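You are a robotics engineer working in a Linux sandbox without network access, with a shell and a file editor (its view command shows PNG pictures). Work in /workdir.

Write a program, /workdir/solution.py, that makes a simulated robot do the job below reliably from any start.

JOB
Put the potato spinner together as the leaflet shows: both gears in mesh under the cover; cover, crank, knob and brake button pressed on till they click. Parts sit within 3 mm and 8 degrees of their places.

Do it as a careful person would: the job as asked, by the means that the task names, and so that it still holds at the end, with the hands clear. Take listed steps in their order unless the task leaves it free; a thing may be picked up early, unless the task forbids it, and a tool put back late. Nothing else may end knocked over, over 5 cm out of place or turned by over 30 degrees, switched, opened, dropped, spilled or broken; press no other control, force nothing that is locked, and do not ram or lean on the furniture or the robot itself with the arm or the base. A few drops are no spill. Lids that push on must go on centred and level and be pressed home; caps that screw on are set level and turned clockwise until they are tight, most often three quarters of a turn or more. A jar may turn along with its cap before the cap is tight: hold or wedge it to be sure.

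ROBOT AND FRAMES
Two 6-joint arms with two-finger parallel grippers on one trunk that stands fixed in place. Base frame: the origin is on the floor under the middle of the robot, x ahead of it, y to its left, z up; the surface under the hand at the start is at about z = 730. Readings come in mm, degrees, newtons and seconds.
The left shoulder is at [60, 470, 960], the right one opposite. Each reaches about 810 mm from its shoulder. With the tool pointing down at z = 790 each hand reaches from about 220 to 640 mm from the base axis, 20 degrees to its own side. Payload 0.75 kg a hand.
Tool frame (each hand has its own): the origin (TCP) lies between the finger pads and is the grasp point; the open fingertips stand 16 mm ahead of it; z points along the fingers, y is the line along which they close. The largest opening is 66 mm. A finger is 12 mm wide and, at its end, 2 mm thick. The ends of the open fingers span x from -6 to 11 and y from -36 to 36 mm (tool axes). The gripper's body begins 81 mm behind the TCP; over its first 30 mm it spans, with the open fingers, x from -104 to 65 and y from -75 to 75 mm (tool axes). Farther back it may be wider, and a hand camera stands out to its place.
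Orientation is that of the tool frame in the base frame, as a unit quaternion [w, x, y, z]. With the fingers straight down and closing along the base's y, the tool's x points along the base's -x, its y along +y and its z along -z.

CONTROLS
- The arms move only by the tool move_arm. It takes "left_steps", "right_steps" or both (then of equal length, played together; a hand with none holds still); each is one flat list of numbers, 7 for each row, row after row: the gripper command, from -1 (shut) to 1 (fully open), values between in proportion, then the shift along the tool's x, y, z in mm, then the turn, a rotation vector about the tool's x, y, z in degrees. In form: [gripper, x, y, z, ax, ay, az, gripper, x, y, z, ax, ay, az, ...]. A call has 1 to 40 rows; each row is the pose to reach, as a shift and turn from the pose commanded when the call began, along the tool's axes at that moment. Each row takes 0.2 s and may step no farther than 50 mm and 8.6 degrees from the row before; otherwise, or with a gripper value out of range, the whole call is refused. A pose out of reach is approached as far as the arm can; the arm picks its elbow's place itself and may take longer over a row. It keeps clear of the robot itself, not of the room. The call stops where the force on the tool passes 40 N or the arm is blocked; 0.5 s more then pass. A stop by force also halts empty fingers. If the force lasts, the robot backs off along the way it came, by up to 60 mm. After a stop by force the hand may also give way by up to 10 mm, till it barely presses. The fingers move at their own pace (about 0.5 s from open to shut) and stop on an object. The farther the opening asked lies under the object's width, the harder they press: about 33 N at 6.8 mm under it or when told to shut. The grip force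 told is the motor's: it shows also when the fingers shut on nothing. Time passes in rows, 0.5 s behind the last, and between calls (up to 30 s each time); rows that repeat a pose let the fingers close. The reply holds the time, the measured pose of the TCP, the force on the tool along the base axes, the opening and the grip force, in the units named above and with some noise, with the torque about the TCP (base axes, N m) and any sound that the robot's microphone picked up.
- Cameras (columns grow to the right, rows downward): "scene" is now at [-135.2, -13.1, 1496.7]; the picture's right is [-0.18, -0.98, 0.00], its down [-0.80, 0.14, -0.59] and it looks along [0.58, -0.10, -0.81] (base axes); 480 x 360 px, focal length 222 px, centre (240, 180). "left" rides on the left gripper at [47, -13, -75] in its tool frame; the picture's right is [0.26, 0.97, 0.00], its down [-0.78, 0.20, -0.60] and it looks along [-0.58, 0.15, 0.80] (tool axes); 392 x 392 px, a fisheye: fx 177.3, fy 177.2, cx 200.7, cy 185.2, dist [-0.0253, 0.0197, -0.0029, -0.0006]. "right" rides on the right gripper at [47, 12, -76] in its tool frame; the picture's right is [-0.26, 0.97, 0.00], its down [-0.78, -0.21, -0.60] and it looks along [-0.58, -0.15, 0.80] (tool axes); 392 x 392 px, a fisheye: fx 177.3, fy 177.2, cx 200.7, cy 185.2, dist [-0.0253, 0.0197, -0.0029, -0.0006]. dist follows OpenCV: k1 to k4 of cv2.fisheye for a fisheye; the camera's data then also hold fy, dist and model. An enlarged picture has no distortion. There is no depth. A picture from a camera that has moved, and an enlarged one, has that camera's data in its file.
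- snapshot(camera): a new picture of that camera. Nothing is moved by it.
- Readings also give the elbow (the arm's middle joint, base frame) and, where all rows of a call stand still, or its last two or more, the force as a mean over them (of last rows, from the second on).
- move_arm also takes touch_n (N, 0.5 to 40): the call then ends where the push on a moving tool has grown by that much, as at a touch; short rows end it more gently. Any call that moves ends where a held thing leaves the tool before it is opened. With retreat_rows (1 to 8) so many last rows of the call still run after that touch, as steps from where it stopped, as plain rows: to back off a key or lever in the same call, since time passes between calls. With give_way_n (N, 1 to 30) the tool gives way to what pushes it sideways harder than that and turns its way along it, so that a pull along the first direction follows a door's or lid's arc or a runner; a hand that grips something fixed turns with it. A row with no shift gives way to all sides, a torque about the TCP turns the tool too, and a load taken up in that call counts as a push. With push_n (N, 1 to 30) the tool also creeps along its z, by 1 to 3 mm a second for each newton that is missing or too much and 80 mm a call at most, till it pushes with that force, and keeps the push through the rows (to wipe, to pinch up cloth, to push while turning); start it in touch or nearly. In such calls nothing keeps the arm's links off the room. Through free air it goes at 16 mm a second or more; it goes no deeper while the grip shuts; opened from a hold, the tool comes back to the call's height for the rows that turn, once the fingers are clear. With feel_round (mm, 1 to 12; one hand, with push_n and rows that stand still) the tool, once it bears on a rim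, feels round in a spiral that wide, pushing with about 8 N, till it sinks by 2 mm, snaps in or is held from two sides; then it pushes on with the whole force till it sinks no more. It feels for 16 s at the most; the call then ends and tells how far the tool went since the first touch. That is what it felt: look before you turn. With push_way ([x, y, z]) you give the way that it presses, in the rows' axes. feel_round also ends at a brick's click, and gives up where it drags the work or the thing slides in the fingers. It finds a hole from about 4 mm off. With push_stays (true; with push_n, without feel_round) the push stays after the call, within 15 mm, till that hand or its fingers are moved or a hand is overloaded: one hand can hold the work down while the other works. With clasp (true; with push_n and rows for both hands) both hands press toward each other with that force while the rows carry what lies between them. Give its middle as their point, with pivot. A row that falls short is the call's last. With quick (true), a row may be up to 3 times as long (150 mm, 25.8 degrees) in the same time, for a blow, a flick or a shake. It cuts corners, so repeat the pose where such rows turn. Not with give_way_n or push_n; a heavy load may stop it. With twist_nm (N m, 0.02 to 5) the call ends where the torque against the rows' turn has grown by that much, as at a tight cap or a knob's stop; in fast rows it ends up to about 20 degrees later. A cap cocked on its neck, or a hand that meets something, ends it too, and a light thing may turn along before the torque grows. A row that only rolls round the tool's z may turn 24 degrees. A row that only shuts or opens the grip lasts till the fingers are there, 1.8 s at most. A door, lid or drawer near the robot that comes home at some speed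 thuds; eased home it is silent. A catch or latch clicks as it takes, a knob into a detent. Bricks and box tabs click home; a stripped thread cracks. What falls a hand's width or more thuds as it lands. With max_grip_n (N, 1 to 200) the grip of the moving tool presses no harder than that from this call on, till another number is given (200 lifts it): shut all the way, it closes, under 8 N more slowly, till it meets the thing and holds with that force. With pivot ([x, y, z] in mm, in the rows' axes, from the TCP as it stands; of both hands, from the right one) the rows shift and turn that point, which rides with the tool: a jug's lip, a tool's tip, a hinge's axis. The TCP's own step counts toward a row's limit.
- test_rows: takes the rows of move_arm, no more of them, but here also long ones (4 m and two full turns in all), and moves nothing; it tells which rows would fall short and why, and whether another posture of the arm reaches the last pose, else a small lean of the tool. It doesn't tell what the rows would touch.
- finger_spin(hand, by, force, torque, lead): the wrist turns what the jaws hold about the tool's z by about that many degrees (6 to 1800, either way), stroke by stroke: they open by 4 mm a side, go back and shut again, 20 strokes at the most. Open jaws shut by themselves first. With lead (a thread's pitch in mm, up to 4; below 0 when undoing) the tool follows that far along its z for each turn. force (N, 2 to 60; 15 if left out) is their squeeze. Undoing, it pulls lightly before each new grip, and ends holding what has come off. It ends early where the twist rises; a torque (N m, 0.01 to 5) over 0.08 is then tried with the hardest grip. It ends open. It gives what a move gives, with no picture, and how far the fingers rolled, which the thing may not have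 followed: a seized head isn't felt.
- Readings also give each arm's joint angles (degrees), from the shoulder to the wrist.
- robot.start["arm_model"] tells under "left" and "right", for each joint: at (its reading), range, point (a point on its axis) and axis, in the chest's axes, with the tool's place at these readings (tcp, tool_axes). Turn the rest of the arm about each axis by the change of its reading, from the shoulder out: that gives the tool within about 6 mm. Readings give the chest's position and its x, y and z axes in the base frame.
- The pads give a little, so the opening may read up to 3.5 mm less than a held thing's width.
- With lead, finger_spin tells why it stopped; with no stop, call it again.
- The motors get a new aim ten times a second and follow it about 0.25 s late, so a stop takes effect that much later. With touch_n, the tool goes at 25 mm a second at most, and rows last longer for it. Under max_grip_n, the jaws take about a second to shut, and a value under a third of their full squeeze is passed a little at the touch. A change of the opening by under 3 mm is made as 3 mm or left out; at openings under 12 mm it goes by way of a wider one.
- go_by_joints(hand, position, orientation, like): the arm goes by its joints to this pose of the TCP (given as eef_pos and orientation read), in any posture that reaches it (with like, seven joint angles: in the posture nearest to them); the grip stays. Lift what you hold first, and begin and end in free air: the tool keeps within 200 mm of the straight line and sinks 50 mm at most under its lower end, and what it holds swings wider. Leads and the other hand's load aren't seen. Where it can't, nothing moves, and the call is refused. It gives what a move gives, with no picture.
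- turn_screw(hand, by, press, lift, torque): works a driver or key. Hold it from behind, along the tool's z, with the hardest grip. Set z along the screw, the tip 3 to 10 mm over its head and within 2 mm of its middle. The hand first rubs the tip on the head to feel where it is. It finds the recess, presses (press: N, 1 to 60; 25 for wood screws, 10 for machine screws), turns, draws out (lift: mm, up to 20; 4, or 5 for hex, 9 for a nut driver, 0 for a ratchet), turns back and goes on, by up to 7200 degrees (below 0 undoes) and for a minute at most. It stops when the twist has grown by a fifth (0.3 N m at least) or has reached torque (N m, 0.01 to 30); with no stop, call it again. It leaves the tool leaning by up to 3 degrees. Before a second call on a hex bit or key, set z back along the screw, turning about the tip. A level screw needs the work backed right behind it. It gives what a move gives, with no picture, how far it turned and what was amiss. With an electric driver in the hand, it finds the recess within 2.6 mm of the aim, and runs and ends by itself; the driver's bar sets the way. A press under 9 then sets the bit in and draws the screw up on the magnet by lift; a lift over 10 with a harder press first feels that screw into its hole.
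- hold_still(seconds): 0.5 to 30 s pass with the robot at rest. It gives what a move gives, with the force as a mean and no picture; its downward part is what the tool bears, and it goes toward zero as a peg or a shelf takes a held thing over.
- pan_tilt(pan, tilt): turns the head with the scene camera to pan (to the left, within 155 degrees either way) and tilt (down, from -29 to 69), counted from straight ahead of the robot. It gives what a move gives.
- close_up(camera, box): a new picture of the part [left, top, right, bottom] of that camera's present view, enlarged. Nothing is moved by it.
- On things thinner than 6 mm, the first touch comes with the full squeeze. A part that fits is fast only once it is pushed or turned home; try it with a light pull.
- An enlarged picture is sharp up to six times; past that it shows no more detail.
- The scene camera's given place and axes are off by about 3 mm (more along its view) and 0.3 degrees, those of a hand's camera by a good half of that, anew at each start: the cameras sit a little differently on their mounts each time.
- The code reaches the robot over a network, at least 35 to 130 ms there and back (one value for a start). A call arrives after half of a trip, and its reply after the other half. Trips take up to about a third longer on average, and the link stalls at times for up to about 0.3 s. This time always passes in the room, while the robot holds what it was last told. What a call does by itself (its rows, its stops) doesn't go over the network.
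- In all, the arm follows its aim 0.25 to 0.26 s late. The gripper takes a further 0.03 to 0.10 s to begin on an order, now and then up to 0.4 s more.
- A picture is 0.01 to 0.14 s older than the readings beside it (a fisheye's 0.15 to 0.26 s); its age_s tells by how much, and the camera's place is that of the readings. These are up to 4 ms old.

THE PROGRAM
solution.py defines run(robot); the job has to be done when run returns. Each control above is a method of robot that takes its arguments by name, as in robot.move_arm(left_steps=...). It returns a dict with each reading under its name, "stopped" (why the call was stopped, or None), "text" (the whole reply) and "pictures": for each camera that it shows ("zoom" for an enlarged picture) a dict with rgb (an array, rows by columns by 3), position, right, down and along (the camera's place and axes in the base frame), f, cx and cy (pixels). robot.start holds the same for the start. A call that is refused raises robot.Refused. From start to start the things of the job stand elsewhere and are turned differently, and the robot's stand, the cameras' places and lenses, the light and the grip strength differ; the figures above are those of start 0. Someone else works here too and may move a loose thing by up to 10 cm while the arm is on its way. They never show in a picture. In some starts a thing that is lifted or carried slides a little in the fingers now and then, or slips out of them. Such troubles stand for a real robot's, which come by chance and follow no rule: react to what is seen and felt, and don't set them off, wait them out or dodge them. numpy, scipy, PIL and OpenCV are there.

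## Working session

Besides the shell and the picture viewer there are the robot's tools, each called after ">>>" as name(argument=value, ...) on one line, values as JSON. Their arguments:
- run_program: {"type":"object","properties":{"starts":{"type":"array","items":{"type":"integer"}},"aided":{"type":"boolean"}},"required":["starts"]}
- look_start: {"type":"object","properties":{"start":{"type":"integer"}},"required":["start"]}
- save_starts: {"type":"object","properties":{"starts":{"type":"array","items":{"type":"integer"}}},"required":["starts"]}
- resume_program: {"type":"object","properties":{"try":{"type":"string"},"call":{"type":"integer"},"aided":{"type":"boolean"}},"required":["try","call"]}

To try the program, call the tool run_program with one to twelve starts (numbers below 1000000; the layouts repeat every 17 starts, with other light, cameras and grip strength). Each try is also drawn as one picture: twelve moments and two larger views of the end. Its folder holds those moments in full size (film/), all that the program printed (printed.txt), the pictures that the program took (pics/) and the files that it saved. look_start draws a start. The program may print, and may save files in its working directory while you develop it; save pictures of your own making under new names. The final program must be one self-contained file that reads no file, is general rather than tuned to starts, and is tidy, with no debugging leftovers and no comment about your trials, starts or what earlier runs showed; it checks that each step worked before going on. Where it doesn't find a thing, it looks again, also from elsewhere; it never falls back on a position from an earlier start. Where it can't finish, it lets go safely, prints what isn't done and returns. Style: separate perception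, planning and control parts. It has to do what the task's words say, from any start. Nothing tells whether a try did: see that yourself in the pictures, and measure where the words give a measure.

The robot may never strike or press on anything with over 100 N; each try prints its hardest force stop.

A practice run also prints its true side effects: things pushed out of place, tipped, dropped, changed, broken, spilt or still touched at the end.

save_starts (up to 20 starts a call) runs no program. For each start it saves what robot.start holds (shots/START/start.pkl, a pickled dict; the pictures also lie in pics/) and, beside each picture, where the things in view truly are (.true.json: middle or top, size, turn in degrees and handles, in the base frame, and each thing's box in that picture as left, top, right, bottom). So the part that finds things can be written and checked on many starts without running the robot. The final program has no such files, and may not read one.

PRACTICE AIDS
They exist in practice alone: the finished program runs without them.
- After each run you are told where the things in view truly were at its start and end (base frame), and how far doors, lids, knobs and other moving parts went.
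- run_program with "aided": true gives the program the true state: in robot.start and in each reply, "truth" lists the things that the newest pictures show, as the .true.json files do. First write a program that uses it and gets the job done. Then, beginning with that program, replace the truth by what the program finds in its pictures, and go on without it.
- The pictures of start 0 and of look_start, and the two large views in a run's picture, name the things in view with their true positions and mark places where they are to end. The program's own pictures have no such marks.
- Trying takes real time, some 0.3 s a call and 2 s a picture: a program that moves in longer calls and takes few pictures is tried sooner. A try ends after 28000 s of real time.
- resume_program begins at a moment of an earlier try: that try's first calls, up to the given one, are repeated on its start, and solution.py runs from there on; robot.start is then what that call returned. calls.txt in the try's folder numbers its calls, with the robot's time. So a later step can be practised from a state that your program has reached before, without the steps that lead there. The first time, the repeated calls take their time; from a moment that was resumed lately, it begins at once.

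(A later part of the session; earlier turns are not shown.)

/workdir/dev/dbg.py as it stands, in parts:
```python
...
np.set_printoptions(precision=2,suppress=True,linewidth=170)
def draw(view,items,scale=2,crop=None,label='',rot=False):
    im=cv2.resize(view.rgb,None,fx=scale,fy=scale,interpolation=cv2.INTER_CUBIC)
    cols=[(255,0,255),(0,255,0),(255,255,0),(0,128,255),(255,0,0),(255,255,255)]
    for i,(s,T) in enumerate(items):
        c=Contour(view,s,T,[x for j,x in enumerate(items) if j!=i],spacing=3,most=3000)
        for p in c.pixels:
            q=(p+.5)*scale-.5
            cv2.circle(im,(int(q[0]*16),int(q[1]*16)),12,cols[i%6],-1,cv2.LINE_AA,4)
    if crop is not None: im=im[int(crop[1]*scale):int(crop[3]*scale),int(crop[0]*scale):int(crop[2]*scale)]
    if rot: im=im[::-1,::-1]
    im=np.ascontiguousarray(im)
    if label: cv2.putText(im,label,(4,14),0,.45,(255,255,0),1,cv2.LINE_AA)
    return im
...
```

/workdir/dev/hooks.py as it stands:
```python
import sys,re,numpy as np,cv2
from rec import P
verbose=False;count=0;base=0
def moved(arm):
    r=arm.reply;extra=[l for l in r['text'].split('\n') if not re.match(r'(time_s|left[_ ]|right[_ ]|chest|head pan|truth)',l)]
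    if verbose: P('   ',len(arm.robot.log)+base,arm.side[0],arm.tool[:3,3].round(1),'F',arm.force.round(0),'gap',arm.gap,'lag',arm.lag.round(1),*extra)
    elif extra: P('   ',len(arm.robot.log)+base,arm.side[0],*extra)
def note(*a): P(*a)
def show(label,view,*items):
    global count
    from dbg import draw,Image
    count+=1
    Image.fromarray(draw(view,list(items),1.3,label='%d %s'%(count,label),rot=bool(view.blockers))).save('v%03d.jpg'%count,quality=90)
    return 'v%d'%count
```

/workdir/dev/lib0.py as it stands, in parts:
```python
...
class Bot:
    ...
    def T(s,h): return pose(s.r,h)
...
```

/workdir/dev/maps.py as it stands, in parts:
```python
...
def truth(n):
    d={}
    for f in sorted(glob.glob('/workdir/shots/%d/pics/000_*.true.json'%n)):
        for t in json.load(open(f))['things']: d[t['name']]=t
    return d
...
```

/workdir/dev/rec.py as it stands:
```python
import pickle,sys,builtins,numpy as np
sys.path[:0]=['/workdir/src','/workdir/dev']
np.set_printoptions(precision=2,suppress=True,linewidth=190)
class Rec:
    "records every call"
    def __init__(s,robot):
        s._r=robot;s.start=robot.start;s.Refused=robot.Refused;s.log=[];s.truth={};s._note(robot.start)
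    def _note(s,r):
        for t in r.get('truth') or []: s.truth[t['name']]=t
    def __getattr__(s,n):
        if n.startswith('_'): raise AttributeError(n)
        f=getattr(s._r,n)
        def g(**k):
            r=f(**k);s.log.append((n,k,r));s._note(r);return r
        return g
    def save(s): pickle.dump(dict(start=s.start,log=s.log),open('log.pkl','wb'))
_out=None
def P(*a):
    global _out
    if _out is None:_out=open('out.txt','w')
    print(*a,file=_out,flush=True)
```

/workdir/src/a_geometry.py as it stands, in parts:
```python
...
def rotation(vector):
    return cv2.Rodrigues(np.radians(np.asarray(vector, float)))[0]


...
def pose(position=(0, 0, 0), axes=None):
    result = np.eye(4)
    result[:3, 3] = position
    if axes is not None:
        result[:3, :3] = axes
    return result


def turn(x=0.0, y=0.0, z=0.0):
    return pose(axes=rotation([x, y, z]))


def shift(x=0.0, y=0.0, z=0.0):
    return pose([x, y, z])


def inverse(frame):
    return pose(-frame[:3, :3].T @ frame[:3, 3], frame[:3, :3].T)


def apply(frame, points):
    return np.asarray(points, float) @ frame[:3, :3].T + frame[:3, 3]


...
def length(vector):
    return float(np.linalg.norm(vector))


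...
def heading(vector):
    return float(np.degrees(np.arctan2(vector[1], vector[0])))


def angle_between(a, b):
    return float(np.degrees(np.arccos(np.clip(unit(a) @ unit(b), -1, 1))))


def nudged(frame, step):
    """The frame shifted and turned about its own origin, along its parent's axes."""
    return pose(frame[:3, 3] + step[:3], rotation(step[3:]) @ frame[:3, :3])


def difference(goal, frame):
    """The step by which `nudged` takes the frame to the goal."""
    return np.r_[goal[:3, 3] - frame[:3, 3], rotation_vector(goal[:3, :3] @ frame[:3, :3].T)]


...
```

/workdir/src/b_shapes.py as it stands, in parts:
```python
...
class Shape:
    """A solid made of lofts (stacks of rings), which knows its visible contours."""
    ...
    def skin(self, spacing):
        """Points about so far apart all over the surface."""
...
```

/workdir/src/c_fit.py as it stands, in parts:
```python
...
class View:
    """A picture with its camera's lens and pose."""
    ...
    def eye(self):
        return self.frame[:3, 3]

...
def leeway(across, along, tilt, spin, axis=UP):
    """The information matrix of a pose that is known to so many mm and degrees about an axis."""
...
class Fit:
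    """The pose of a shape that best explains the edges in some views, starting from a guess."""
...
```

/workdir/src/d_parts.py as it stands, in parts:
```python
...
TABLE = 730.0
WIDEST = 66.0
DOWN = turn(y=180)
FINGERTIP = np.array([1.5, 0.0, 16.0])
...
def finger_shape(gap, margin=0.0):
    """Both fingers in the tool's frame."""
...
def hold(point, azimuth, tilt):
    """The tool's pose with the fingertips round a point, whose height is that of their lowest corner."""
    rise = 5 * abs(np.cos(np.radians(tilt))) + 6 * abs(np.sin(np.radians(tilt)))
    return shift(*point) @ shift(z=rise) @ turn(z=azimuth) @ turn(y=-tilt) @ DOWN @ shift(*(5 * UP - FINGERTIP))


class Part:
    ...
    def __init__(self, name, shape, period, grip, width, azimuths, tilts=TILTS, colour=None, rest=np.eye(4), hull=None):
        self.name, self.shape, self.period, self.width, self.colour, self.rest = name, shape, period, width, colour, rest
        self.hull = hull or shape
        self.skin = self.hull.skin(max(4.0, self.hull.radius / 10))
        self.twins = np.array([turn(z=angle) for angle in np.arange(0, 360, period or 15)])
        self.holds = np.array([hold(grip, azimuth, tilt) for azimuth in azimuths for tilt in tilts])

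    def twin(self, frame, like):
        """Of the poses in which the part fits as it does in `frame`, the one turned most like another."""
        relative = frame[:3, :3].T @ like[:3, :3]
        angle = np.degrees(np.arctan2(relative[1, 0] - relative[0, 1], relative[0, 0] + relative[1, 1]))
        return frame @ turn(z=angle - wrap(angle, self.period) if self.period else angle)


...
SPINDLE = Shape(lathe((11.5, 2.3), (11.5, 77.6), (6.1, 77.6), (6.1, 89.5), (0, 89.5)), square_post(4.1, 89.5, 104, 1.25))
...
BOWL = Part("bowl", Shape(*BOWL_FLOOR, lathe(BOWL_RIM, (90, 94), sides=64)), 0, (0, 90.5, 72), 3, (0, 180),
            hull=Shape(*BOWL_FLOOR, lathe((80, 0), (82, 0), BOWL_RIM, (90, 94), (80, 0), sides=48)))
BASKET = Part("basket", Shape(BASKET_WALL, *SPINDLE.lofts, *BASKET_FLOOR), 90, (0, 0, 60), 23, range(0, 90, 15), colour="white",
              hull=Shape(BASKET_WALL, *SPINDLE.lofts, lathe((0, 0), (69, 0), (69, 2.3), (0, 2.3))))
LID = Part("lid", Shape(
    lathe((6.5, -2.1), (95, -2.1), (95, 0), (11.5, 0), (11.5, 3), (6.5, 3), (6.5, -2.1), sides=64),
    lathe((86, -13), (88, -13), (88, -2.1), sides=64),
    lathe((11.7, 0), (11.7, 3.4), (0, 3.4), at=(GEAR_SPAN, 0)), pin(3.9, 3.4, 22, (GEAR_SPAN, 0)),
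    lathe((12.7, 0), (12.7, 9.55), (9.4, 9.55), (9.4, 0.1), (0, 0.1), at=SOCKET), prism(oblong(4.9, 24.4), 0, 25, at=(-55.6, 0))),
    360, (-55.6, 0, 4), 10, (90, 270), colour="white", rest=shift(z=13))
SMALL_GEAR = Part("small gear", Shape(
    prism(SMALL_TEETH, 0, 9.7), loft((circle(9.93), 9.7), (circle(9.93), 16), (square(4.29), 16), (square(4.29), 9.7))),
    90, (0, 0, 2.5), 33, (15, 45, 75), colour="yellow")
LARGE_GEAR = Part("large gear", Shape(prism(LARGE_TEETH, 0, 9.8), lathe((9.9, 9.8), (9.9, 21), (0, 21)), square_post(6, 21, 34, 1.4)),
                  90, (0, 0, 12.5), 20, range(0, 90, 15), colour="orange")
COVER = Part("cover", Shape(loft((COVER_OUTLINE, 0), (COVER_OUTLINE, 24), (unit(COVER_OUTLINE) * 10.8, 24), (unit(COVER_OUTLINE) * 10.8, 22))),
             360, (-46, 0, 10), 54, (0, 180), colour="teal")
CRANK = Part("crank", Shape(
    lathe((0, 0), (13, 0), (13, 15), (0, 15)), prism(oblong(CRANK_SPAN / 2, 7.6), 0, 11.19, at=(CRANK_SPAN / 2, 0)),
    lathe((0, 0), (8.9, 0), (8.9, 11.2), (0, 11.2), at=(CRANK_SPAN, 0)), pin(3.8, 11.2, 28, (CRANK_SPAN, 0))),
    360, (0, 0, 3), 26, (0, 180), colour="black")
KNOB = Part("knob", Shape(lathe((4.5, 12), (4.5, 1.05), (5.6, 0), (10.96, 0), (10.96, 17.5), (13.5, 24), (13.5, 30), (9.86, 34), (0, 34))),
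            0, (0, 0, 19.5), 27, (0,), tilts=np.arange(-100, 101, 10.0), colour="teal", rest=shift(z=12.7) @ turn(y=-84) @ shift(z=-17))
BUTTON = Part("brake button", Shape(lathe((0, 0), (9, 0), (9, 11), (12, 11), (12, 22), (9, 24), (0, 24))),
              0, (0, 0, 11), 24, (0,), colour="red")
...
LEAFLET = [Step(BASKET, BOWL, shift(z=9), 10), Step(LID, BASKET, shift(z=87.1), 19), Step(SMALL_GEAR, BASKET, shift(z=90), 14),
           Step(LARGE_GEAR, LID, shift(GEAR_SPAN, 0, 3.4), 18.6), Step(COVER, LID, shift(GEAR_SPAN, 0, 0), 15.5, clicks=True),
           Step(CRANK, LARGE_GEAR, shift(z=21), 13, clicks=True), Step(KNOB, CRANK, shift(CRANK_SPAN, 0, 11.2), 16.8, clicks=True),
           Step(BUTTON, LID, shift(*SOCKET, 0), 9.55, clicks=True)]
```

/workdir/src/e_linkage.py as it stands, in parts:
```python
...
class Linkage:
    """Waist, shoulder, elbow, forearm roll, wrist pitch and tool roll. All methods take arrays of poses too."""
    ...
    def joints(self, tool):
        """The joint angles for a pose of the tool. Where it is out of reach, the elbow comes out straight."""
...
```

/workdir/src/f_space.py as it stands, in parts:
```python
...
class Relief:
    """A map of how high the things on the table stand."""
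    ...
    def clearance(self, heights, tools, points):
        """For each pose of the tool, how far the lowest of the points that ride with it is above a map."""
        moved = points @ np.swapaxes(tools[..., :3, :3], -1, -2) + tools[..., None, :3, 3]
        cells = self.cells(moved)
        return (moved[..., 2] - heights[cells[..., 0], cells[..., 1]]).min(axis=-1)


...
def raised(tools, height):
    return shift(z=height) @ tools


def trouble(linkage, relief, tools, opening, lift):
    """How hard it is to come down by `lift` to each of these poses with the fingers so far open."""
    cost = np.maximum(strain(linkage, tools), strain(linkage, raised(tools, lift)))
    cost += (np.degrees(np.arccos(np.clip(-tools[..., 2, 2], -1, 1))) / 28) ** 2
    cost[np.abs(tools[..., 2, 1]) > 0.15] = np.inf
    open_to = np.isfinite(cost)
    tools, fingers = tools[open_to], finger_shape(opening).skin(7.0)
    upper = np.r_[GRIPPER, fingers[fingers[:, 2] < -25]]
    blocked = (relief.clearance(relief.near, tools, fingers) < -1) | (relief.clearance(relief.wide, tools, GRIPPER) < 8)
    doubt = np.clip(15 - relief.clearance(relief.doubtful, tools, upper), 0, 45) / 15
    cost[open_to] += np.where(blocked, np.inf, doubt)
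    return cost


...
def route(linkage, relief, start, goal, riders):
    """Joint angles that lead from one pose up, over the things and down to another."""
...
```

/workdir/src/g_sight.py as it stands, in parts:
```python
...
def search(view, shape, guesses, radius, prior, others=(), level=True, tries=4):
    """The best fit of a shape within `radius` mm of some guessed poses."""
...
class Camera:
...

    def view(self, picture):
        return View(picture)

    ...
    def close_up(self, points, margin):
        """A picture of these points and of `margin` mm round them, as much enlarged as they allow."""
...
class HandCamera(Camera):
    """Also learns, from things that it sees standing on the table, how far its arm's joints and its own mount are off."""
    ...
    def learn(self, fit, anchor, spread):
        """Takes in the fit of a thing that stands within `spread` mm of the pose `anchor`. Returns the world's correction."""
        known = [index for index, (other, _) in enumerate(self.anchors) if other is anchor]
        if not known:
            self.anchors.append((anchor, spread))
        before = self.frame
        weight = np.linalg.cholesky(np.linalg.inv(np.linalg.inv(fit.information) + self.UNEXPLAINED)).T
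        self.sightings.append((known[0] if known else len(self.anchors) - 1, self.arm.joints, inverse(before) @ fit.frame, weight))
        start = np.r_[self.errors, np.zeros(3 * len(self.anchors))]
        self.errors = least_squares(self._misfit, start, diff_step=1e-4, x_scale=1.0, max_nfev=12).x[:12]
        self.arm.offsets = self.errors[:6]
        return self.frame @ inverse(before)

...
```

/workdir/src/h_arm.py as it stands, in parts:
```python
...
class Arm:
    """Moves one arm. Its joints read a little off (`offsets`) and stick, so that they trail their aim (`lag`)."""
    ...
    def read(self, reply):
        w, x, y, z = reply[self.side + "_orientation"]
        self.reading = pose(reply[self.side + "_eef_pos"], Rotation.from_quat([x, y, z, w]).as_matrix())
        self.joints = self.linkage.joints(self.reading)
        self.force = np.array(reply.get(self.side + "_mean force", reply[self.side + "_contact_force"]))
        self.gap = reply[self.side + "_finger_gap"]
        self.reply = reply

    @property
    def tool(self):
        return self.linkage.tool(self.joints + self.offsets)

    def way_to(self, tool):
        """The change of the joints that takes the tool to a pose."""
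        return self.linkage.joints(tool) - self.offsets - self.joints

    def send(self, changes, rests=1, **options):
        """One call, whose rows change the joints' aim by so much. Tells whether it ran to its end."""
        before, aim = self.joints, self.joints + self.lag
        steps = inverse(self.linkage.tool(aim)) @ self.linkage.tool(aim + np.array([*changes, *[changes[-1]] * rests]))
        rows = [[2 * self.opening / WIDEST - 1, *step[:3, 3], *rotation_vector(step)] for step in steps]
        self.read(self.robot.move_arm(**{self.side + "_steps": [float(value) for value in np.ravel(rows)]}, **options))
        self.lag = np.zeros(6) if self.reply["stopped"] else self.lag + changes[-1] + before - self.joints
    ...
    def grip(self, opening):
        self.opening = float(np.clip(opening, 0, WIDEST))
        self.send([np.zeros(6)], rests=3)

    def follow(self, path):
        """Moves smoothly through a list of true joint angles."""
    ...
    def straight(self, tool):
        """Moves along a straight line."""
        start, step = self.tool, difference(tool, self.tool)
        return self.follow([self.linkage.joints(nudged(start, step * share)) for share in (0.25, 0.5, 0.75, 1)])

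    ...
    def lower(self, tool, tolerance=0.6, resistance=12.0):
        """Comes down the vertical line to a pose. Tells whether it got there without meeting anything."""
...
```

View /workdir/pics/a.png

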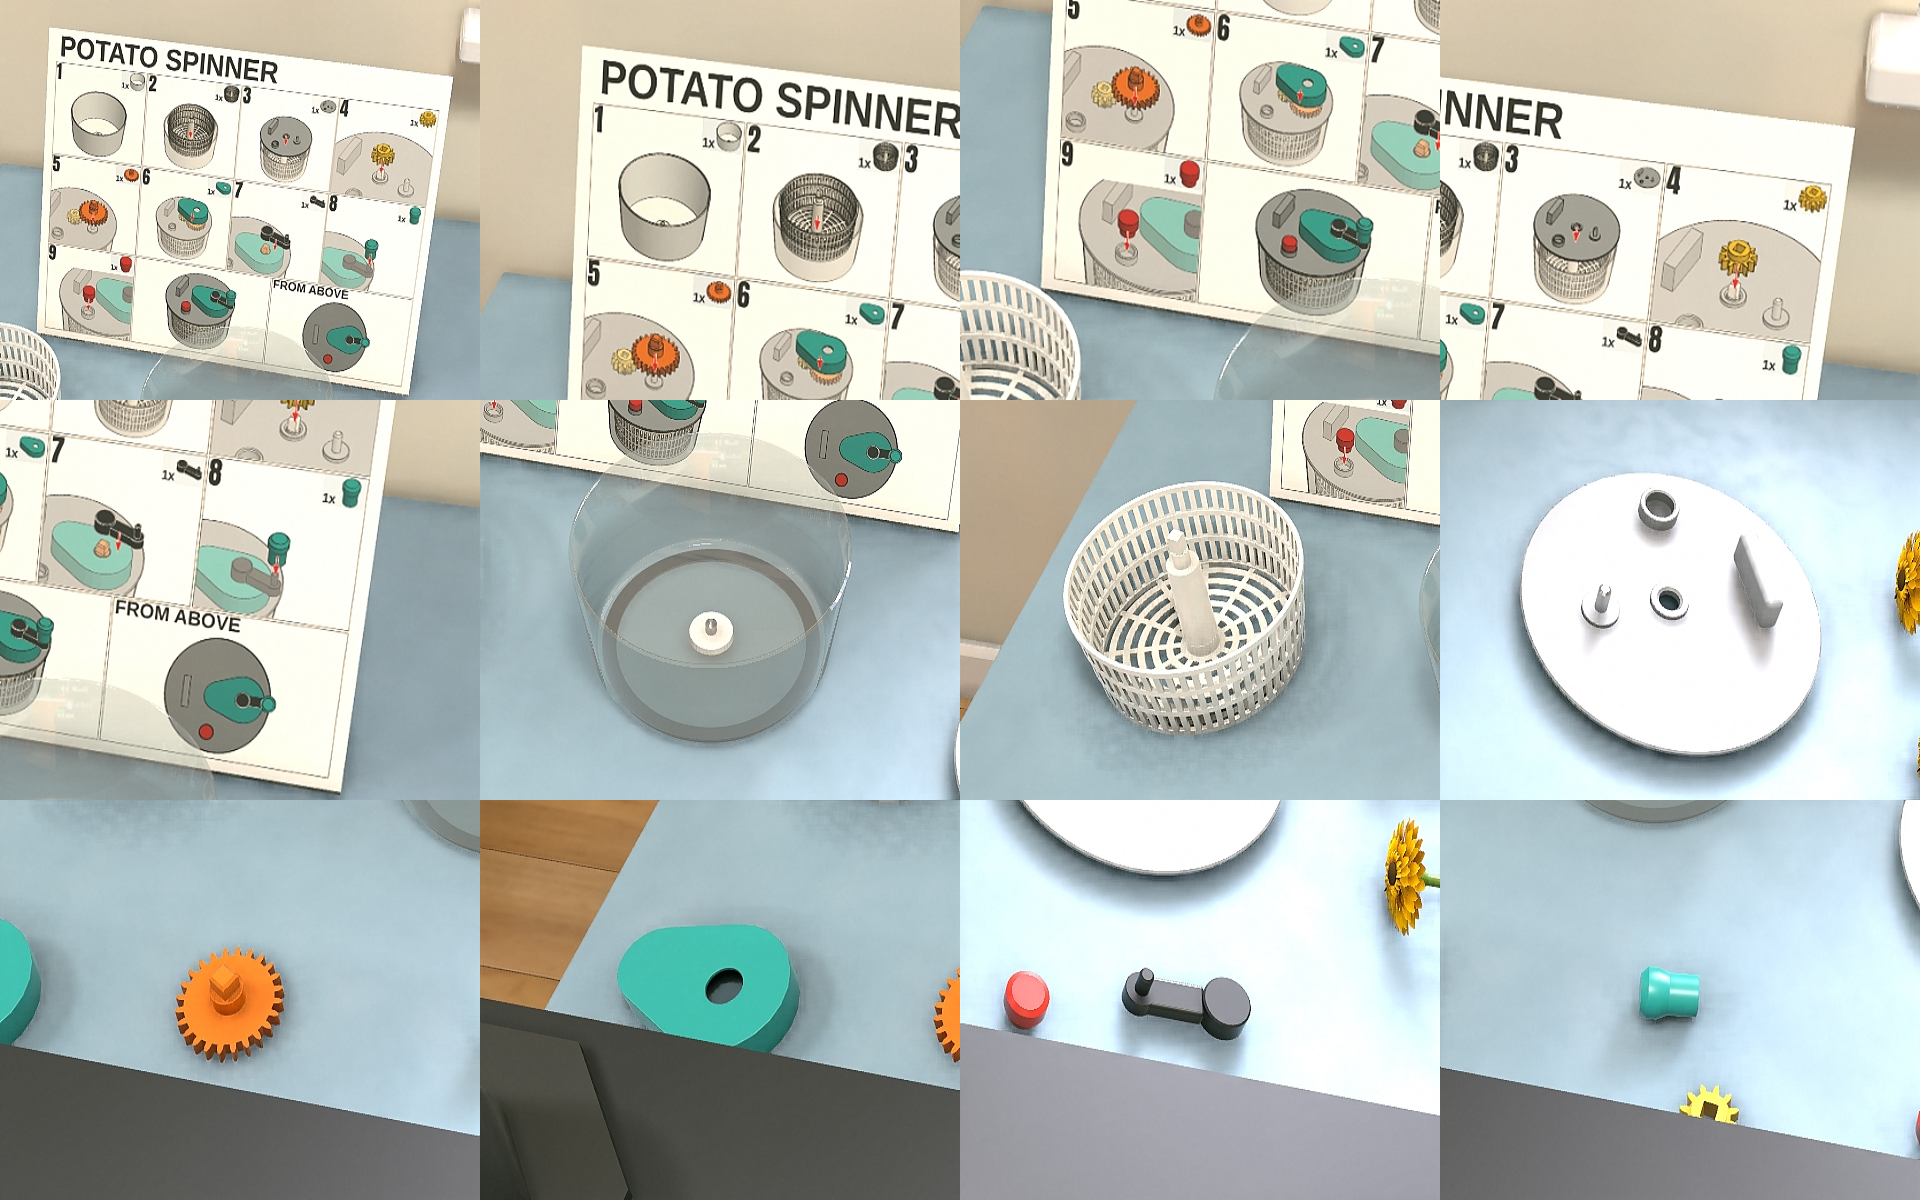

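View /workdir/pics/b.png

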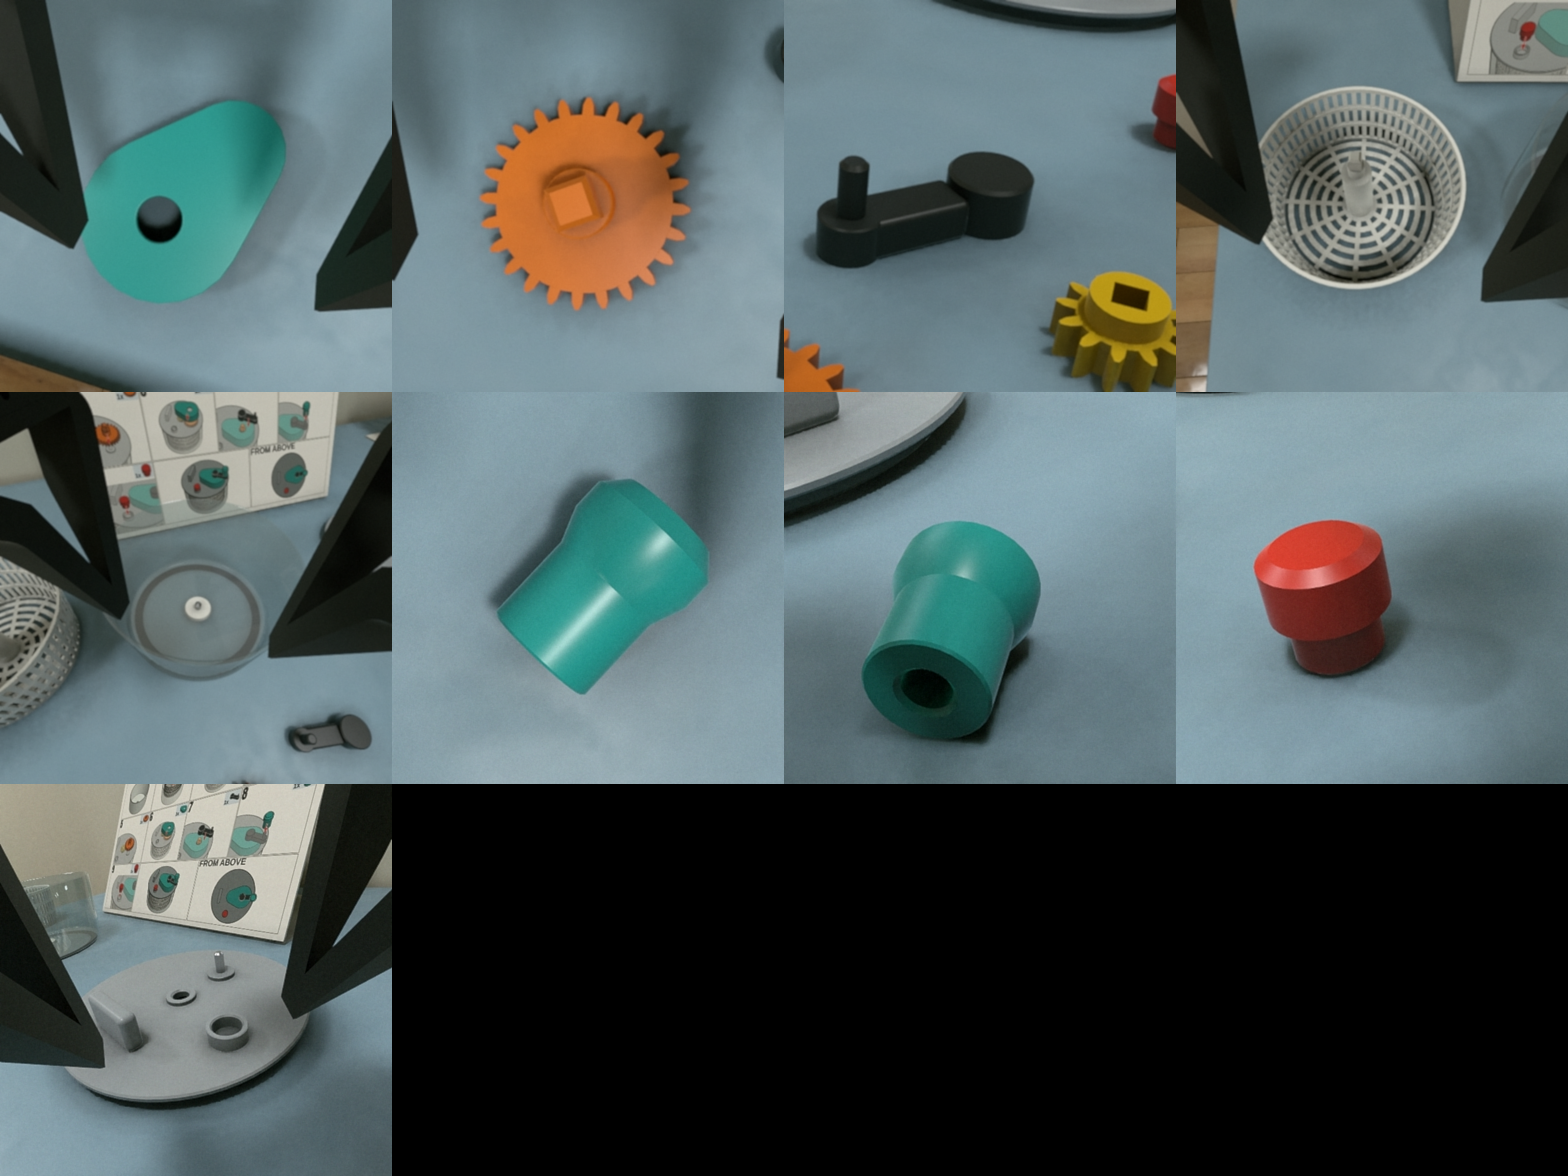

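```bash
cd /workdir && cat runs/008_start0/calls.txt | head -8 | cut -c1-200; cat dev/t3.py | head -5 >/dev/null
python - <<'E'
import re
s=open('src/g_sight.py').read()
s=s.replace("least_squares(self._misfit, start, diff_step=1e-4, x_scale=1.0, max_nfev=12)","least_squares(self._misfit, start, x_scale=1.0, max_nfev=12)")
open('src/g_sight.py','w').write(s)
s=open('src/f_space.py').read()
s=s.replace('''    cost[np.abs(tools[..., 2, 1]) > 0.15] = np.inf
    open_to = np.isfinite(cost)
''','''    cost[np.abs(tools[..., 2, 1]) > 0.15] = np.inf
    open_to = cost < 12
    cost[~open_to] = np.inf
    if relief is None or not open_to.any():
        return cost
''')
open('src/f_space.py','w').write(s)
E
cat > src/i_plan.py <<'E'
from f_space import *
# ============================================================================
# Planning: which hand takes which part, how, and where it goes
# ============================================================================

HOVER = 60.0
REGRIP = 2.5


class Move:
    """An arm takes a part at `source` by `hold` and sets it down at `goal`, which is a stop on the way unless `final`."""

    def __init__(self, side, source, hold, goal, final, cost):
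        self.side, self.source, self.hold, self.goal, self.final, self.cost = side, source, hold, goal, final, cost


def hold_costs(linkages, relief, part, frames, opening):
    """For each pose of the part, arm and hold: the least trouble, and the twin pose that has it."""
    tools = np.asarray(frames)[:, None, None] @ part.twins[:, None] @ part.holds
    costs = np.stack([trouble(linkage, relief, tools, opening, HOVER) for linkage in linkages.values()], axis=1)
    return costs.min(axis=2), costs.argmin(axis=2)


def next_move(linkages, relief, part, frame, goals, stops):
    """The first move on the easiest way to one of the goals, with up to two regrips at the stops."""
    taking, twins = hold_costs(linkages, relief, part, [frame], part.opening)
    ending, end_twins = hold_costs(linkages, relief, part, goals, part.width + 12)
    ends = list(goals)
    if len(stops) and np.min(taking + ending) > REGRIP:
        stopping, stop_twins = hold_costs(linkages, relief, part, stops, part.opening)
        ahead = ending.min(axis=0)
        for _ in range(2):
            by_stop = stopping + REGRIP + np.min(stopping + ahead, axis=(1, 2), keepdims=True)
            ahead = np.minimum(ahead, by_stop.min(axis=0))
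        ending, end_twins, ends = np.r_[ending, by_stop], np.r_[end_twins, stop_twins], [*goals, *stops]
    total = taking + ending
    end, arm, way = np.unravel_index(total.argmin(), total.shape)
    if np.isinf(total.min()):
        return None
    return Move(list(linkages)[arm], frame @ part.twins[twins[0, arm, way]], part.holds[way],
                ends[end] @ part.twins[end_twins[end, arm, way]], end < len(goals), total.min())


def free_stops(linkages, relief, part, count=9):
    """Poses in which the part can be set down on free table, spread over the area that the arms reach."""
    points = np.mgrid[250:640:15, -450:450:15].reshape(2, -1).T.astype(float)
    cells = tuple(relief.cells(points).T)
    room, inset = (cv2.distanceTransform(np.uint8(mask), cv2.DIST_L2, 3)[cells] * relief.CELL
                   for mask in (relief.bare <= TABLE, relief.cleared))
    reach = np.array([np.linalg.norm(points - linkage.shoulder[:2], axis=1) for linkage in linkages.values()])
    merit = np.minimum(room - part.radius, 50) - np.maximum(reach.max(axis=0) - 600, 0) / 8
    merit[(room < part.radius + 12) | (inset < part.radius * 0.8)] = -np.inf
    stops = []
    while count and np.isfinite(merit.max()):
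        point, count = points[merit.argmax()], count - 1
        merit[np.linalg.norm(points - point, axis=1) < 70] = -np.inf
        stops += [shift(*point, TABLE) @ stand for stand in part.stands]
    return stops


def vantage(linkage, relief, point, distance, roll=0.0, tilt=0.0):
    """A pose from which the hand's camera sees a point, as near to that roll and tilt as is easy."""
    turns = [(azimuth, lean) for azimuth in range(0, 360, 15) for lean in range(0, 51, 10)]
    tools = np.array([shift(*point) @ turn(z=azimuth) @ turn(y=-lean) @ DOWN @ shift(-10, 0, -distance) for azimuth, lean in turns])
    cost = trouble(linkage, relief, tools, WIDEST, 0)
    cost += ((linkage.joints(tools)[:, 5] - roll) / 30) ** 2 + ((np.array(turns)[:, 1] - tilt) / 15) ** 2
    cost[relief.clearance(relief.doubtful, tools, FINGERTIP[None]) < 15] = np.inf
    return tools[cost.argmin()] if np.isfinite(cost.min()) else None


def seats(places, lid_frame):
    """Where every part of the leaflet belongs when the lid is at this pose."""
    frames = {BOWL: shift(z=TABLE - lid_frame[2, 3]) @ lid_frame}
    for step in LEAFLET:
        frames[step.part] = frames[step.base] @ step.seat
    return frames


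def easiest_heading(linkages, places):
    """The direction in which the finished spinner should point, for all steps to be easy."""
    headings = np.arange(0, 360, 10.0)
    layouts = [seats(places, shift(*places[BOWL][:3, 3]) @ turn(z=angle)) for angle in headings]
    total = np.zeros(len(headings))
    for step in LEAFLET:
        taking = hold_costs(linkages, None, step.part, [places[step.part]], 0)[0]
        ending = hold_costs(linkages, None, step.part, [layout[step.part] for layout in layouts], 0)[0]
        regrip = taking.min() + REGRIP * (3 if step.part is LID else 1.4)
        total += np.minimum(np.min(np.minimum(taking, regrip) + ending, axis=(1, 2)), 50)
    return headings[np.argmin(total + 0.5 * (np.roll(total, 1) + np.roll(total, -1)))]
E
python - <<'E'
s=open('/workdir/src/d_parts.py').read()
s=s.replace('''        self.holds = np.array([hold(grip, azimuth, tilt) for azimuth in azimuths for tilt in tilts])
''','''        self.holds = np.array([hold(grip, azimuth, tilt) for azimuth in azimuths for tilt in tilts])
        self.opening = min(WIDEST, width + 22)
        self.middle = apply(rest, self.hull.middle) * [1, 1, 0]
        self.radius = np.linalg.norm((apply(rest, self.hull.points) - self.middle)[:, :2], axis=1).max()
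        lies = rest[2, 2] < 0.5
        self.stands = [turn(z=angle) @ shift(*-self.middle) @ rest for angle in np.arange(0, 360 if lies else period or 1, 15)]
        self.stands += [np.eye(4)] * int(lies)
''')
open('/workdir/src/d_parts.py','w').write(s)
E
cat > dev/world.py <<'E'
from dbg import *
from d_parts import *
NAMES={'spinner bowl':BOWL,'spinner basket':BASKET,'spinner lid':LID,'small gear':SMALL_GEAR,'large gear':LARGE_GEAR,'gear cover':COVER,'spinner crank':CRANK,'crank knob':KNOB,'brake button':BUTTON}
def tpose(t):
    p=NAMES[t['name']];T=pose([t['centre'][0],t['centre'][1],730])@turn(z=t['yaw'])
    if p is COVER:T=T@shift(15.4)
    if p is CRANK:T=T@shift(-21)
    return T@p.rest
def places_of(tr): return {NAMES[k]:tpose(t) for k,t in tr.items() if k in NAMES}
def fmt(T): return '%s tilt %s yaw %.1f'%(T[:3,3].round(1),np.degrees(T[:2,2]).round(1),heading(T[:3,0]))
E
cd dev && cat > t13.py <<'E'
from world import *
from i_plan import *
from maps import truth
import time
for n in range(17):
    st=pickle.load(open('/workdir/shots/%d/start.pkl'%n,'rb'));L={s:Linkage(st,s) for s in('left','right')}
    pl=places_of(truth(n));cleared=np.concatenate([apply(T,p.skin) for p,T in pl.items()])
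    t=time.time();h=easiest_heading(L,pl);S=seats(pl,shift(*pl[BOWL][:3,3])@turn(z=h));o=[]
    for step in LEAFLET:
        p=step.part;s=''
        for k in range(3):
            rel=Relief({q:T for q,T in pl.items() if q is not p},cleared)
            m=next_move(L,rel,p,pl[p],[S[p]],free_stops(L,rel,p))
            if m is None: s+='NONE';break
            tl=lambda T:angle_between(-(T@m.hold)[:3,2],UP)
            s+=('%.1f '%m.cost if k==0 else '')+'%s%d>%d,'%(m.side[0],round(tl(m.source)),round(tl(m.goal)));pl[p]=m.goal
            if m.final:break
        pl[p]=S[p];o.append(p.name[:3]+' '+s)
    print(n,h,' | '.join(o),'%.0fs'%(time.time()-t))
E
python t13.py
```

```text
1 2.5 s move_arm
2 3.8 s pan_tilt
3 3.9 s snapshot
4 6.8 s go_by_joints
5 7.8 s move_arm
6 7.8 s close_up
7 7.9 s close_up
8 9.8 s go_by_joints
0 120.0 bas 1.0 l20>20, | lid 2.6 r30>30, | sma 1.1 l20>20, | lar 0.3 l10>10, | cov 3.6 l0>0,l20>20, | cra 3.3 l0>0, | kno 7.6 r24>60, | bra 4.0 l30>30, 2s
1 230.0 bas 0.0 l0>0, | lid 3.7 r0>0,l0>0, | sma 3.0 l20>20, | lar 0.3 l10>10, | cov NONE | cra 5.1 r0>0,l0>0, | kno 8.0 l6>6,r44>40, | bra 2.4 l10>10, 3s
2 20.0 bas 1.2 l20>20, | lid 4.4 r0>0,r20>20, | sma 3.4 l20>20, | lar 3.6 l30>30, | cov 7.4 l10>10,r30>30, | cra 7.3 r0>0,r40>40, | kno 9.1 l6>6,l34>50, | bra 1.2 r20>20, 4s
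3 220.0 bas 0.0 l0>0, | lid NONE | sma 4.4 r10>10,l10>10, | lar 0.0 l0>0, | cov NONE | cra 1.1 l20>20, | kno 7.8 r6>6,r44>40, | bra 0.3 l0>0, 3s
4 290.0 bas 2.8 l30>30, | lid 1.3 r10>10, | sma 0.5 r0>0, | lar 0.0 r0>0, | cov 3.1 l0>0,r0>0, | cra 0.8 r10>10, | kno 9.5 r4>80, | bra 0.4 r10>10, 2s
5 160.0 bas 2.5 l30>30, | lid NONE | sma 5.7 r10>10,l30>30, | lar 1.1 l20>20, | cov 2.5 l30>30, | cra 6.0 r20>20,l20>20, | kno 7.5 r24>60, | bra 6.1 r10>10,l30>30, 2s
6 110.0 bas 0.3 l10>10, | lid 3.7 r30>30, | sma 0.6 l10>10, | lar 0.2 l0>0, | cov 0.9 l10>10, | cra 1.9 l20>20, | kno 7.2 r24>60, | bra 4.2 r10>10,l20>20, 2s
7 160.0 bas 2.6 l30>30, | lid NONE | sma 2.8 l30>30, | lar 1.2 l20>20, | cov 5.0 l0>0,l30>30, | cra 4.8 r0>0,l20>20, | kno 5.1 l44>40, | bra 2.8 l30>30, 2s
8 190.0 bas 0.3 l10>10, | lid NONE | sma 0.3 l10>10, | lar 0.1 l0>0, | cov 1.5 l10>10, | cra 5.6 r20>20,l0>0, | kno 8.3 r16>16,r34>50, | bra 0.0 l0>0, 2s
9 330.0 bas 1.0 l20>20, | lid 4.7 r30>30, | sma 4.2 r10>10,l20>20, | lar 2.6 l30>30, | cov 2.6 l20>20, | cra 5.4 r0>0,l30>30, | kno NONE | bra 1.4 r20>20, 3s
10 290.0 bas 1.6 l20>20, | lid NONE | sma 5.6 r10>10,l30>30, | lar 4.0 l30>30, | cov 2.6 l30>30, | cra NONE | kno 5.9 l24>60, | bra 1.0 l10>10, 2s
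11 190.0 bas 0.3 l10>10, | lid NONE | sma 3.9 r10>10,l10>10, | lar 0.3 l10>10, | cov 0.7 l10>10, | cra 0.5 l10>10, | kno 7.4 r6>6,r44>40, | bra 3.8 r20>20,l10>10, 3s
12 130.0 bas 1.0 l20>20, | lid 4.0 r30>30, | sma 1.2 l20>20, | lar 0.3 l10>10, | cov 3.1 l20>20, | cra 5.4 r10>10,l20>20, | kno 8.0 r16>16,r34>50, | bra 1.9 l20>20, 3s
13 240.0 bas 5.9 l40>40, | lid NONE | sma 6.4 l40>40, | lar 2.6 r30>30, | cov 8.5 l10>10,r40>40, | cra 3.6 r30>30, | kno 4.8 r34>50, | bra 5.0 r10>10,l20>20, 3s
14 290.0 bas 1.3 l20>20, | lid NONE | sma 4.5 r10>10,l20>20, | lar 3.2 l30>30, | cov 2.4 l30>30, | cra 10.5 r10>10,l40>40, | kno 7.1 r14>70, | bra 1.0 l20>20, 3s
15 120.0 bas 1.0 l20>20, | lid 2.8 r30>30, | sma 1.1 l20>20, | lar 0.3 l10>10, | cov 3.7 l0>0,l20>20, | cra 1.2 l10>10, | kno 5.3 r34>50, | bra 4.6 r0>0,l20>20, 2s
16 200.0 bas 0.3 l10>10, | lid NONE | sma 1.4 l20>20, | lar 0.4 l10>10, | cov 1.0 l10>10, | cra 0.4 l10>10, | kno 7.7 r6>6,r34>50, | bra 1.8 l20>20, 2s
```

```bash
cd /workdir && cat > src/j_hand.py <<'E'
from g_sight import *
from h_arm import *
from i_plan import *
# ============================================================================
# Control: a hand, which is an arm with its camera and what it holds
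# ============================================================================


class Setback(Exception):
    """A step did not work out, and has to be begun again."""


class Bench:
    """What is known of the things on the table."""

    def __init__(self):
        self.places, self.anchors, self.built, self.cleared = {}, {}, [BOWL], np.zeros((0, 3))

    def note(self, part, frame, spread=40.0):
        """The part has come to stand at a new place, which is known within `spread` mm."""
        self.places[part], self.anchors[part] = frame, (frame, spread)

    def relief(self, *without):
        return Relief({part: frame for part, frame in self.places.items() if part not in without}, self.cleared)

    def others(self, *without):
        return [(part.shape, frame) for part, frame in self.places.items() if part not in without]

    def group(self, part):
        return self.built if part in self.built else [part]

    def shape(self, part):
        """The part with all that is built together with it, in its own frame."""
        if part not in self.built:
            return part.shape
        into = inverse(self.places[part])
        lofts = {other: other.shape.lofts for other in self.built}
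        if LID in lofts:
            lofts.update({BOWL: (), BASKET: SPINDLE.lofts})
        if COVER in lofts:
            lofts.update({BASKET: (), SMALL_GEAR: (), LARGE_GEAR: LARGE_GEAR.shape.lofts[1:]})
        return Shape(*[apply(into @ self.places[other], rings) for other in lofts for rings in lofts[other]])

    def refine(self, part, frame):
        change = frame @ inverse(self.places[part])
        for other in self.group(part):
            self.places[other] = change @ self.places[other]


def settled(frame, like):
    """The pose at the height and tilt of another one."""
    relative = frame[:3, :3] @ like[:3, :3].T
    angle = np.degrees(np.arctan2(relative[1, 0] - relative[0, 1], relative[0, 0] + relative[1, 1]))
    return pose([*frame[:2, 3], like[2, 3]], rotation(angle * UP) @ like[:3, :3])


class Hand:
    def __init__(self, robot, side, bench):
        self.arm, self.bench = Arm(robot, side), bench
        self.camera = HandCamera(robot, self.arm)
        self.load, self.grasp = None, None

    @property
    def carried(self):
        return self.arm.tool @ self.grasp

    def travel(self, tool):
        riders = np.r_[GRIPPER, finger_shape(WIDEST).skin(10.0)]
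        if self.load:
            riders = np.r_[riders, apply(self.grasp, self.load.skin)]
        if not self.arm.follow(route(self.arm.linkage, self.bench.relief(), self.arm.tool, tool, riders)):
            raise Setback("the arm met something on its way")

    def park(self):
        side = np.sign(self.arm.linkage.shoulder[1])
        self.travel(shift(*self.arm.linkage.shoulder) @ shift(260, 20 * side, 70) @ DOWN @ turn(z=180))

    def sight(self, part, radius=4.0, twist=0.0, detail=None):
        """Finds a part that stands within `radius` mm and `twist` degrees of its known place."""
        frame, shape = self.bench.places[part], self.bench.shape(part)
        views = [self.camera.close_up(apply(frame, shape.points), radius + 6)]
        if detail is not None:
            views.append(self.camera.close_up(detail, 6))
        others = self.bench.others(*self.bench.group(part)) + ([(self.load.shape, self.carried)] if self.load else [])
        doubt = self.camera.doubt
        prior = leeway(radius + 2, 2 * doubt, doubt, twist / 2 + 3 if part.period or part.lies else 0.5)
        guesses = [nudged(frame, np.r_[0, 0, 0, 0, 0, angle]) for angle in sorted(np.arange(-twist, twist + 1, 6), key=abs)]
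        fit = search(views[0], shape, guesses, radius + 3 * doubt, prior, others)
        fit = Fit(views, shape, fit.frame, prior, others, reach=4)
        dev.sighted(self, part, views, shape, fit, others)  # dev
        if fit.score < 0.35:
            return None
        if length((fit.frame - self.bench.anchors[part][0])[:2, 3]) > 8 + 4 * doubt:
            self.bench.anchors[part] = settled(fit.frame, frame), 40.0
        found = self.camera.learn(fit, *self.bench.anchors[part]) @ fit.frame
        self.bench.refine(part, found)
        dev.learnt(self, part)  # dev
        return fit

    def sight_load(self, radius=2.0):
        """Finds how the part sits in the fingers."""
        part, frame = self.load, self.carried
        view = self.camera.close_up(apply(frame, part.shape.points), radius + 4)
        prior = leeway(radius + 1, radius + 1, radius, radius + 1 if part.period else 0.2, frame[:3, 2])
        fit = search(view, part.shape, [frame], radius, prior, self.bench.others(), level=False)
        dev.held(self, view, fit)  # dev
        self.grasp = inverse(self.arm.tool) @ fit.frame
        return fit

    def pick(self, part, source, way):
        arm, bench = self.arm, self.bench
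        grasp = inverse(bench.places[part]) @ source @ way
        arm.opening = WIDEST
        self.travel(raised(source @ way, HOVER))
        if not self.sight(part, 12, 12):
            raise Setback("the %s is not where it was" % part.name)
        arm.opening = part.opening
        arm.lower(raised(bench.places[part] @ grasp, 22), tolerance=1.0)
        self.sight(part)
        arm.lower(bench.places[part] @ grasp)
        dev.note('down', difference(bench.places[part] @ grasp, arm.tool), arm.force)  # dev
        arm.grip(0)
        dev.note('gap', arm.gap)  # dev
        self.load, self.grasp = part, inverse(arm.tool) @ bench.places.pop(part)
        arm.straight(raised(arm.tool, 25))
        self.sight_load()

    def goal(self, frame, height=0.0):
        """The tool's pose that has the load so far above a pose."""
        return raised(frame, height) @ inverse(self.grasp)

    def let_go(self):
        part, frame = self.load, self.carried
        self.arm.grip(part.width + 12)
        self.load = None
        self.bench.note(part, frame)
        self.arm.straight(raised(self.arm.tool, 45))
E
python - <<'E'
s=open('/workdir/src/d_parts.py').read()
s=s.replace("        lies = rest[2, 2] < 0.5\n","        self.lies = rest[2, 2] < 0.5\n").replace("360 if lies else","360 if self.lies else").replace("int(lies)","int(self.lies)")
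open('/workdir/src/d_parts.py','w').write(s)
s=open('/workdir/src/g_sight.py').read()
s=s.replace('''    def view(self, picture):
        view = View(picture, self.frame''','''    @property
    def doubt(self):
        """About how many degrees the camera may still be off."""
        return 0.6 + 3.0 / (1 + len(self.sightings)) ** 2

    def view(self, picture):
        view = View(picture, self.frame''')
open('/workdir/src/g_sight.py','w').write(s)
E
cat >> dev/hooks.py <<'E'
def call(hand): return len(hand.arm.robot.log)+base
def sighted(hand,part,views,shape,fit,others):
    from world import fmt,difference
    ids=[show(part.name+' %.2f'%fit.score,v,(shape,fit.frame),hidden=others) for v in views]
    P(call(hand),hand.arm.side[0],'sight',part.name,*ids,'score %.2f n %d'%(fit.score,fit.count),fmt(fit.frame),'d',difference(fit.frame,hand.bench.places[part]).round(1))
def learnt(hand,part):
    from world import fmt
    P('      ->',fmt(hand.bench.places[part]),'err',hand.camera.errors.round(1))
def held(hand,view,fit):
    from world import fmt,difference
    P(call(hand),hand.arm.side[0],'held',hand.load.name,show('held %.2f'%fit.score,view,(hand.load.shape,fit.frame)),'score %.2f n %d'%(fit.score,fit.count),fmt(fit.frame),'d',difference(fit.frame,hand.carried).round(1))
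import pickle,io
def checkpoint(state,R,label=''):
    import d_parts
    n=len(R.log)+base
    class K(pickle.Pickler):
        def persistent_id(s,o):
            if o is R: return 'robot'
            if isinstance(o,d_parts.Part): return o.name
    K(open('ck%d.pkl'%n,'wb')).dump(state);P('== checkpoint',n,label)
def restore(R,run,n):
    import d_parts,glob
    global base
    base=n
    class U(pickle.Unpickler):
        def persistent_load(s,k): return R if k=='robot' else {p.name:p for p in d_parts.PARTS}[k]
    return U(open(glob.glob('/workdir/runs/%s*/ck%d.pkl'%(run,n))[0],'rb')).load()
E
python - <<'E'
s=open('/workdir/dev/hooks.py').read()
s=s.replace("def show(label,view,*items):","def show(label,view,*items,hidden=()):").replace("rot=bool(view.blockers))","rot=bool(view.blockers),hidden=hidden)")
open('/workdir/dev/hooks.py','w').write(s)
s=open('/workdir/dev/dbg.py').read()
s=s.replace("label='',rot=False):","label='',rot=False,hidden=()):").replace("if j!=i],spacing=3","if j!=i]+list(hidden),spacing=4")
open('/workdir/dev/dbg.py','w').write(s)
E
cat > solution.py <<'E'
import sys; sys.path.insert(0,'/workdir/dev')
from rec import *
from j_hand import *
from world import *
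def run(robot):
    R=Rec(robot);B=Bench();tr=places_of(R.truth);rng=np.random.default_rng(1)
    for p,T in tr.items():
        B.note(p,shift(3,-2)@T,5.0);P(p.name,fmt(T))
    B.cleared=np.concatenate([apply(T,p.skin) for p,T in tr.items()])
    H={s:Hand(R,s,B) for s in('left','right')}
    for h in H.values():h.park()
    for s,tour in(('right',[(LID,0,10),(LID,70,0),(LID,-70,0),(CRANK,0,30),(KNOB,0,0),(BOWL,0,30)]),('left',[(LARGE_GEAR,0,0),(LARGE_GEAR,70,10),(COVER,-70,0),(COVER,0,35),(BASKET,0,10),(BOWL,0,20),(SMALL_GEAR,0,10)])):
        h=H[s]
        for p,roll,tilt in tour:
            h.travel(vantage(h.arm.linkage,B.relief(),apply(B.places[p],p.shape.middle),70+p.shape.radius*.6,roll,tilt))
            h.sight(p,10,6)
        h.park()
    dev.checkpoint((B,H),R)
    R.save()
E
```

```text
(no output)
```

>>> run_program(starts=[0], aided=true)

```text
start 0: the program ran to its end; ended at 112 s after 42 calls; force stops 0; side effects: none; picture: runs/013_start0/film.png
truly, at the start (base frame, mm): spinner bowl middle [490.0, 43.0, 777.0], turned -91.0 degrees; spinner basket middle [523.0, 249.0, 782.0], turned 83.0 degrees; spinner lid middle [472.0, -266.0, 749.0], turned -7.0 degrees; small gear middle [261.0, -9.0, 738.0], turned 25.0 degrees; large gear middle [300.0, 86.0, 747.0], turned -168.0 degrees; gear cover middle [292.0, 229.0, 742.0], turned 146.0 degrees; spinner crank middle [327.0, -10.0, 744.0], turned 74.0 degrees; crank knob middle [297.0, -224.0, 743.0], turned 121.0 degrees; brake button middle [309.0, -133.0, 742.0], turned -158.0 degrees; yellow silk gerbera middle [335.0, -512.0, 759.0], turned 106.0 degrees
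truly, at the end (base frame, mm): spinner bowl middle [490.0, 43.0, 777.0], turned -91.0 degrees; spinner basket middle [523.0, 249.0, 782.0], turned 83.0 degrees; spinner lid middle [472.0, -266.0, 749.0], turned -7.0 degrees; small gear middle [261.0, -9.0, 738.0], turned 25.0 degrees; large gear middle [300.0, 86.0, 747.0], turned -168.0 degrees; gear cover middle [292.0, 229.0, 742.0], turned 146.0 degrees; spinner crank middle [327.0, -10.0, 744.0], turned 74.0 degrees; crank knob middle [297.0, -224.0, 743.0], turned 121.0 degrees; brake button middle [309.0, -133.0, 742.0], turned -158.0 degrees; yellow silk gerbera middle [335.0, -512.0, 759.0], turned 106.0 degrees; yellow silk gerbera middle [445.0, -512.0, 759.0], turned 106.0 degrees; wooden flower rest middle [390.0, -542.0, 746.0], turned -90.0 degrees; yellow silk gerbera middle [280.0, -572.0, 759.0], turned -74.0 degrees; yellow silk gerbera middle [390.0, -572.0, 759.0], turned -74.0 degrees; yellow silk gerbera middle [500.0, -572.0, 759.0], turned -74.0 degrees; marble foot middle [400.0, -785.0, 745.0], turned 0.0 degrees
```

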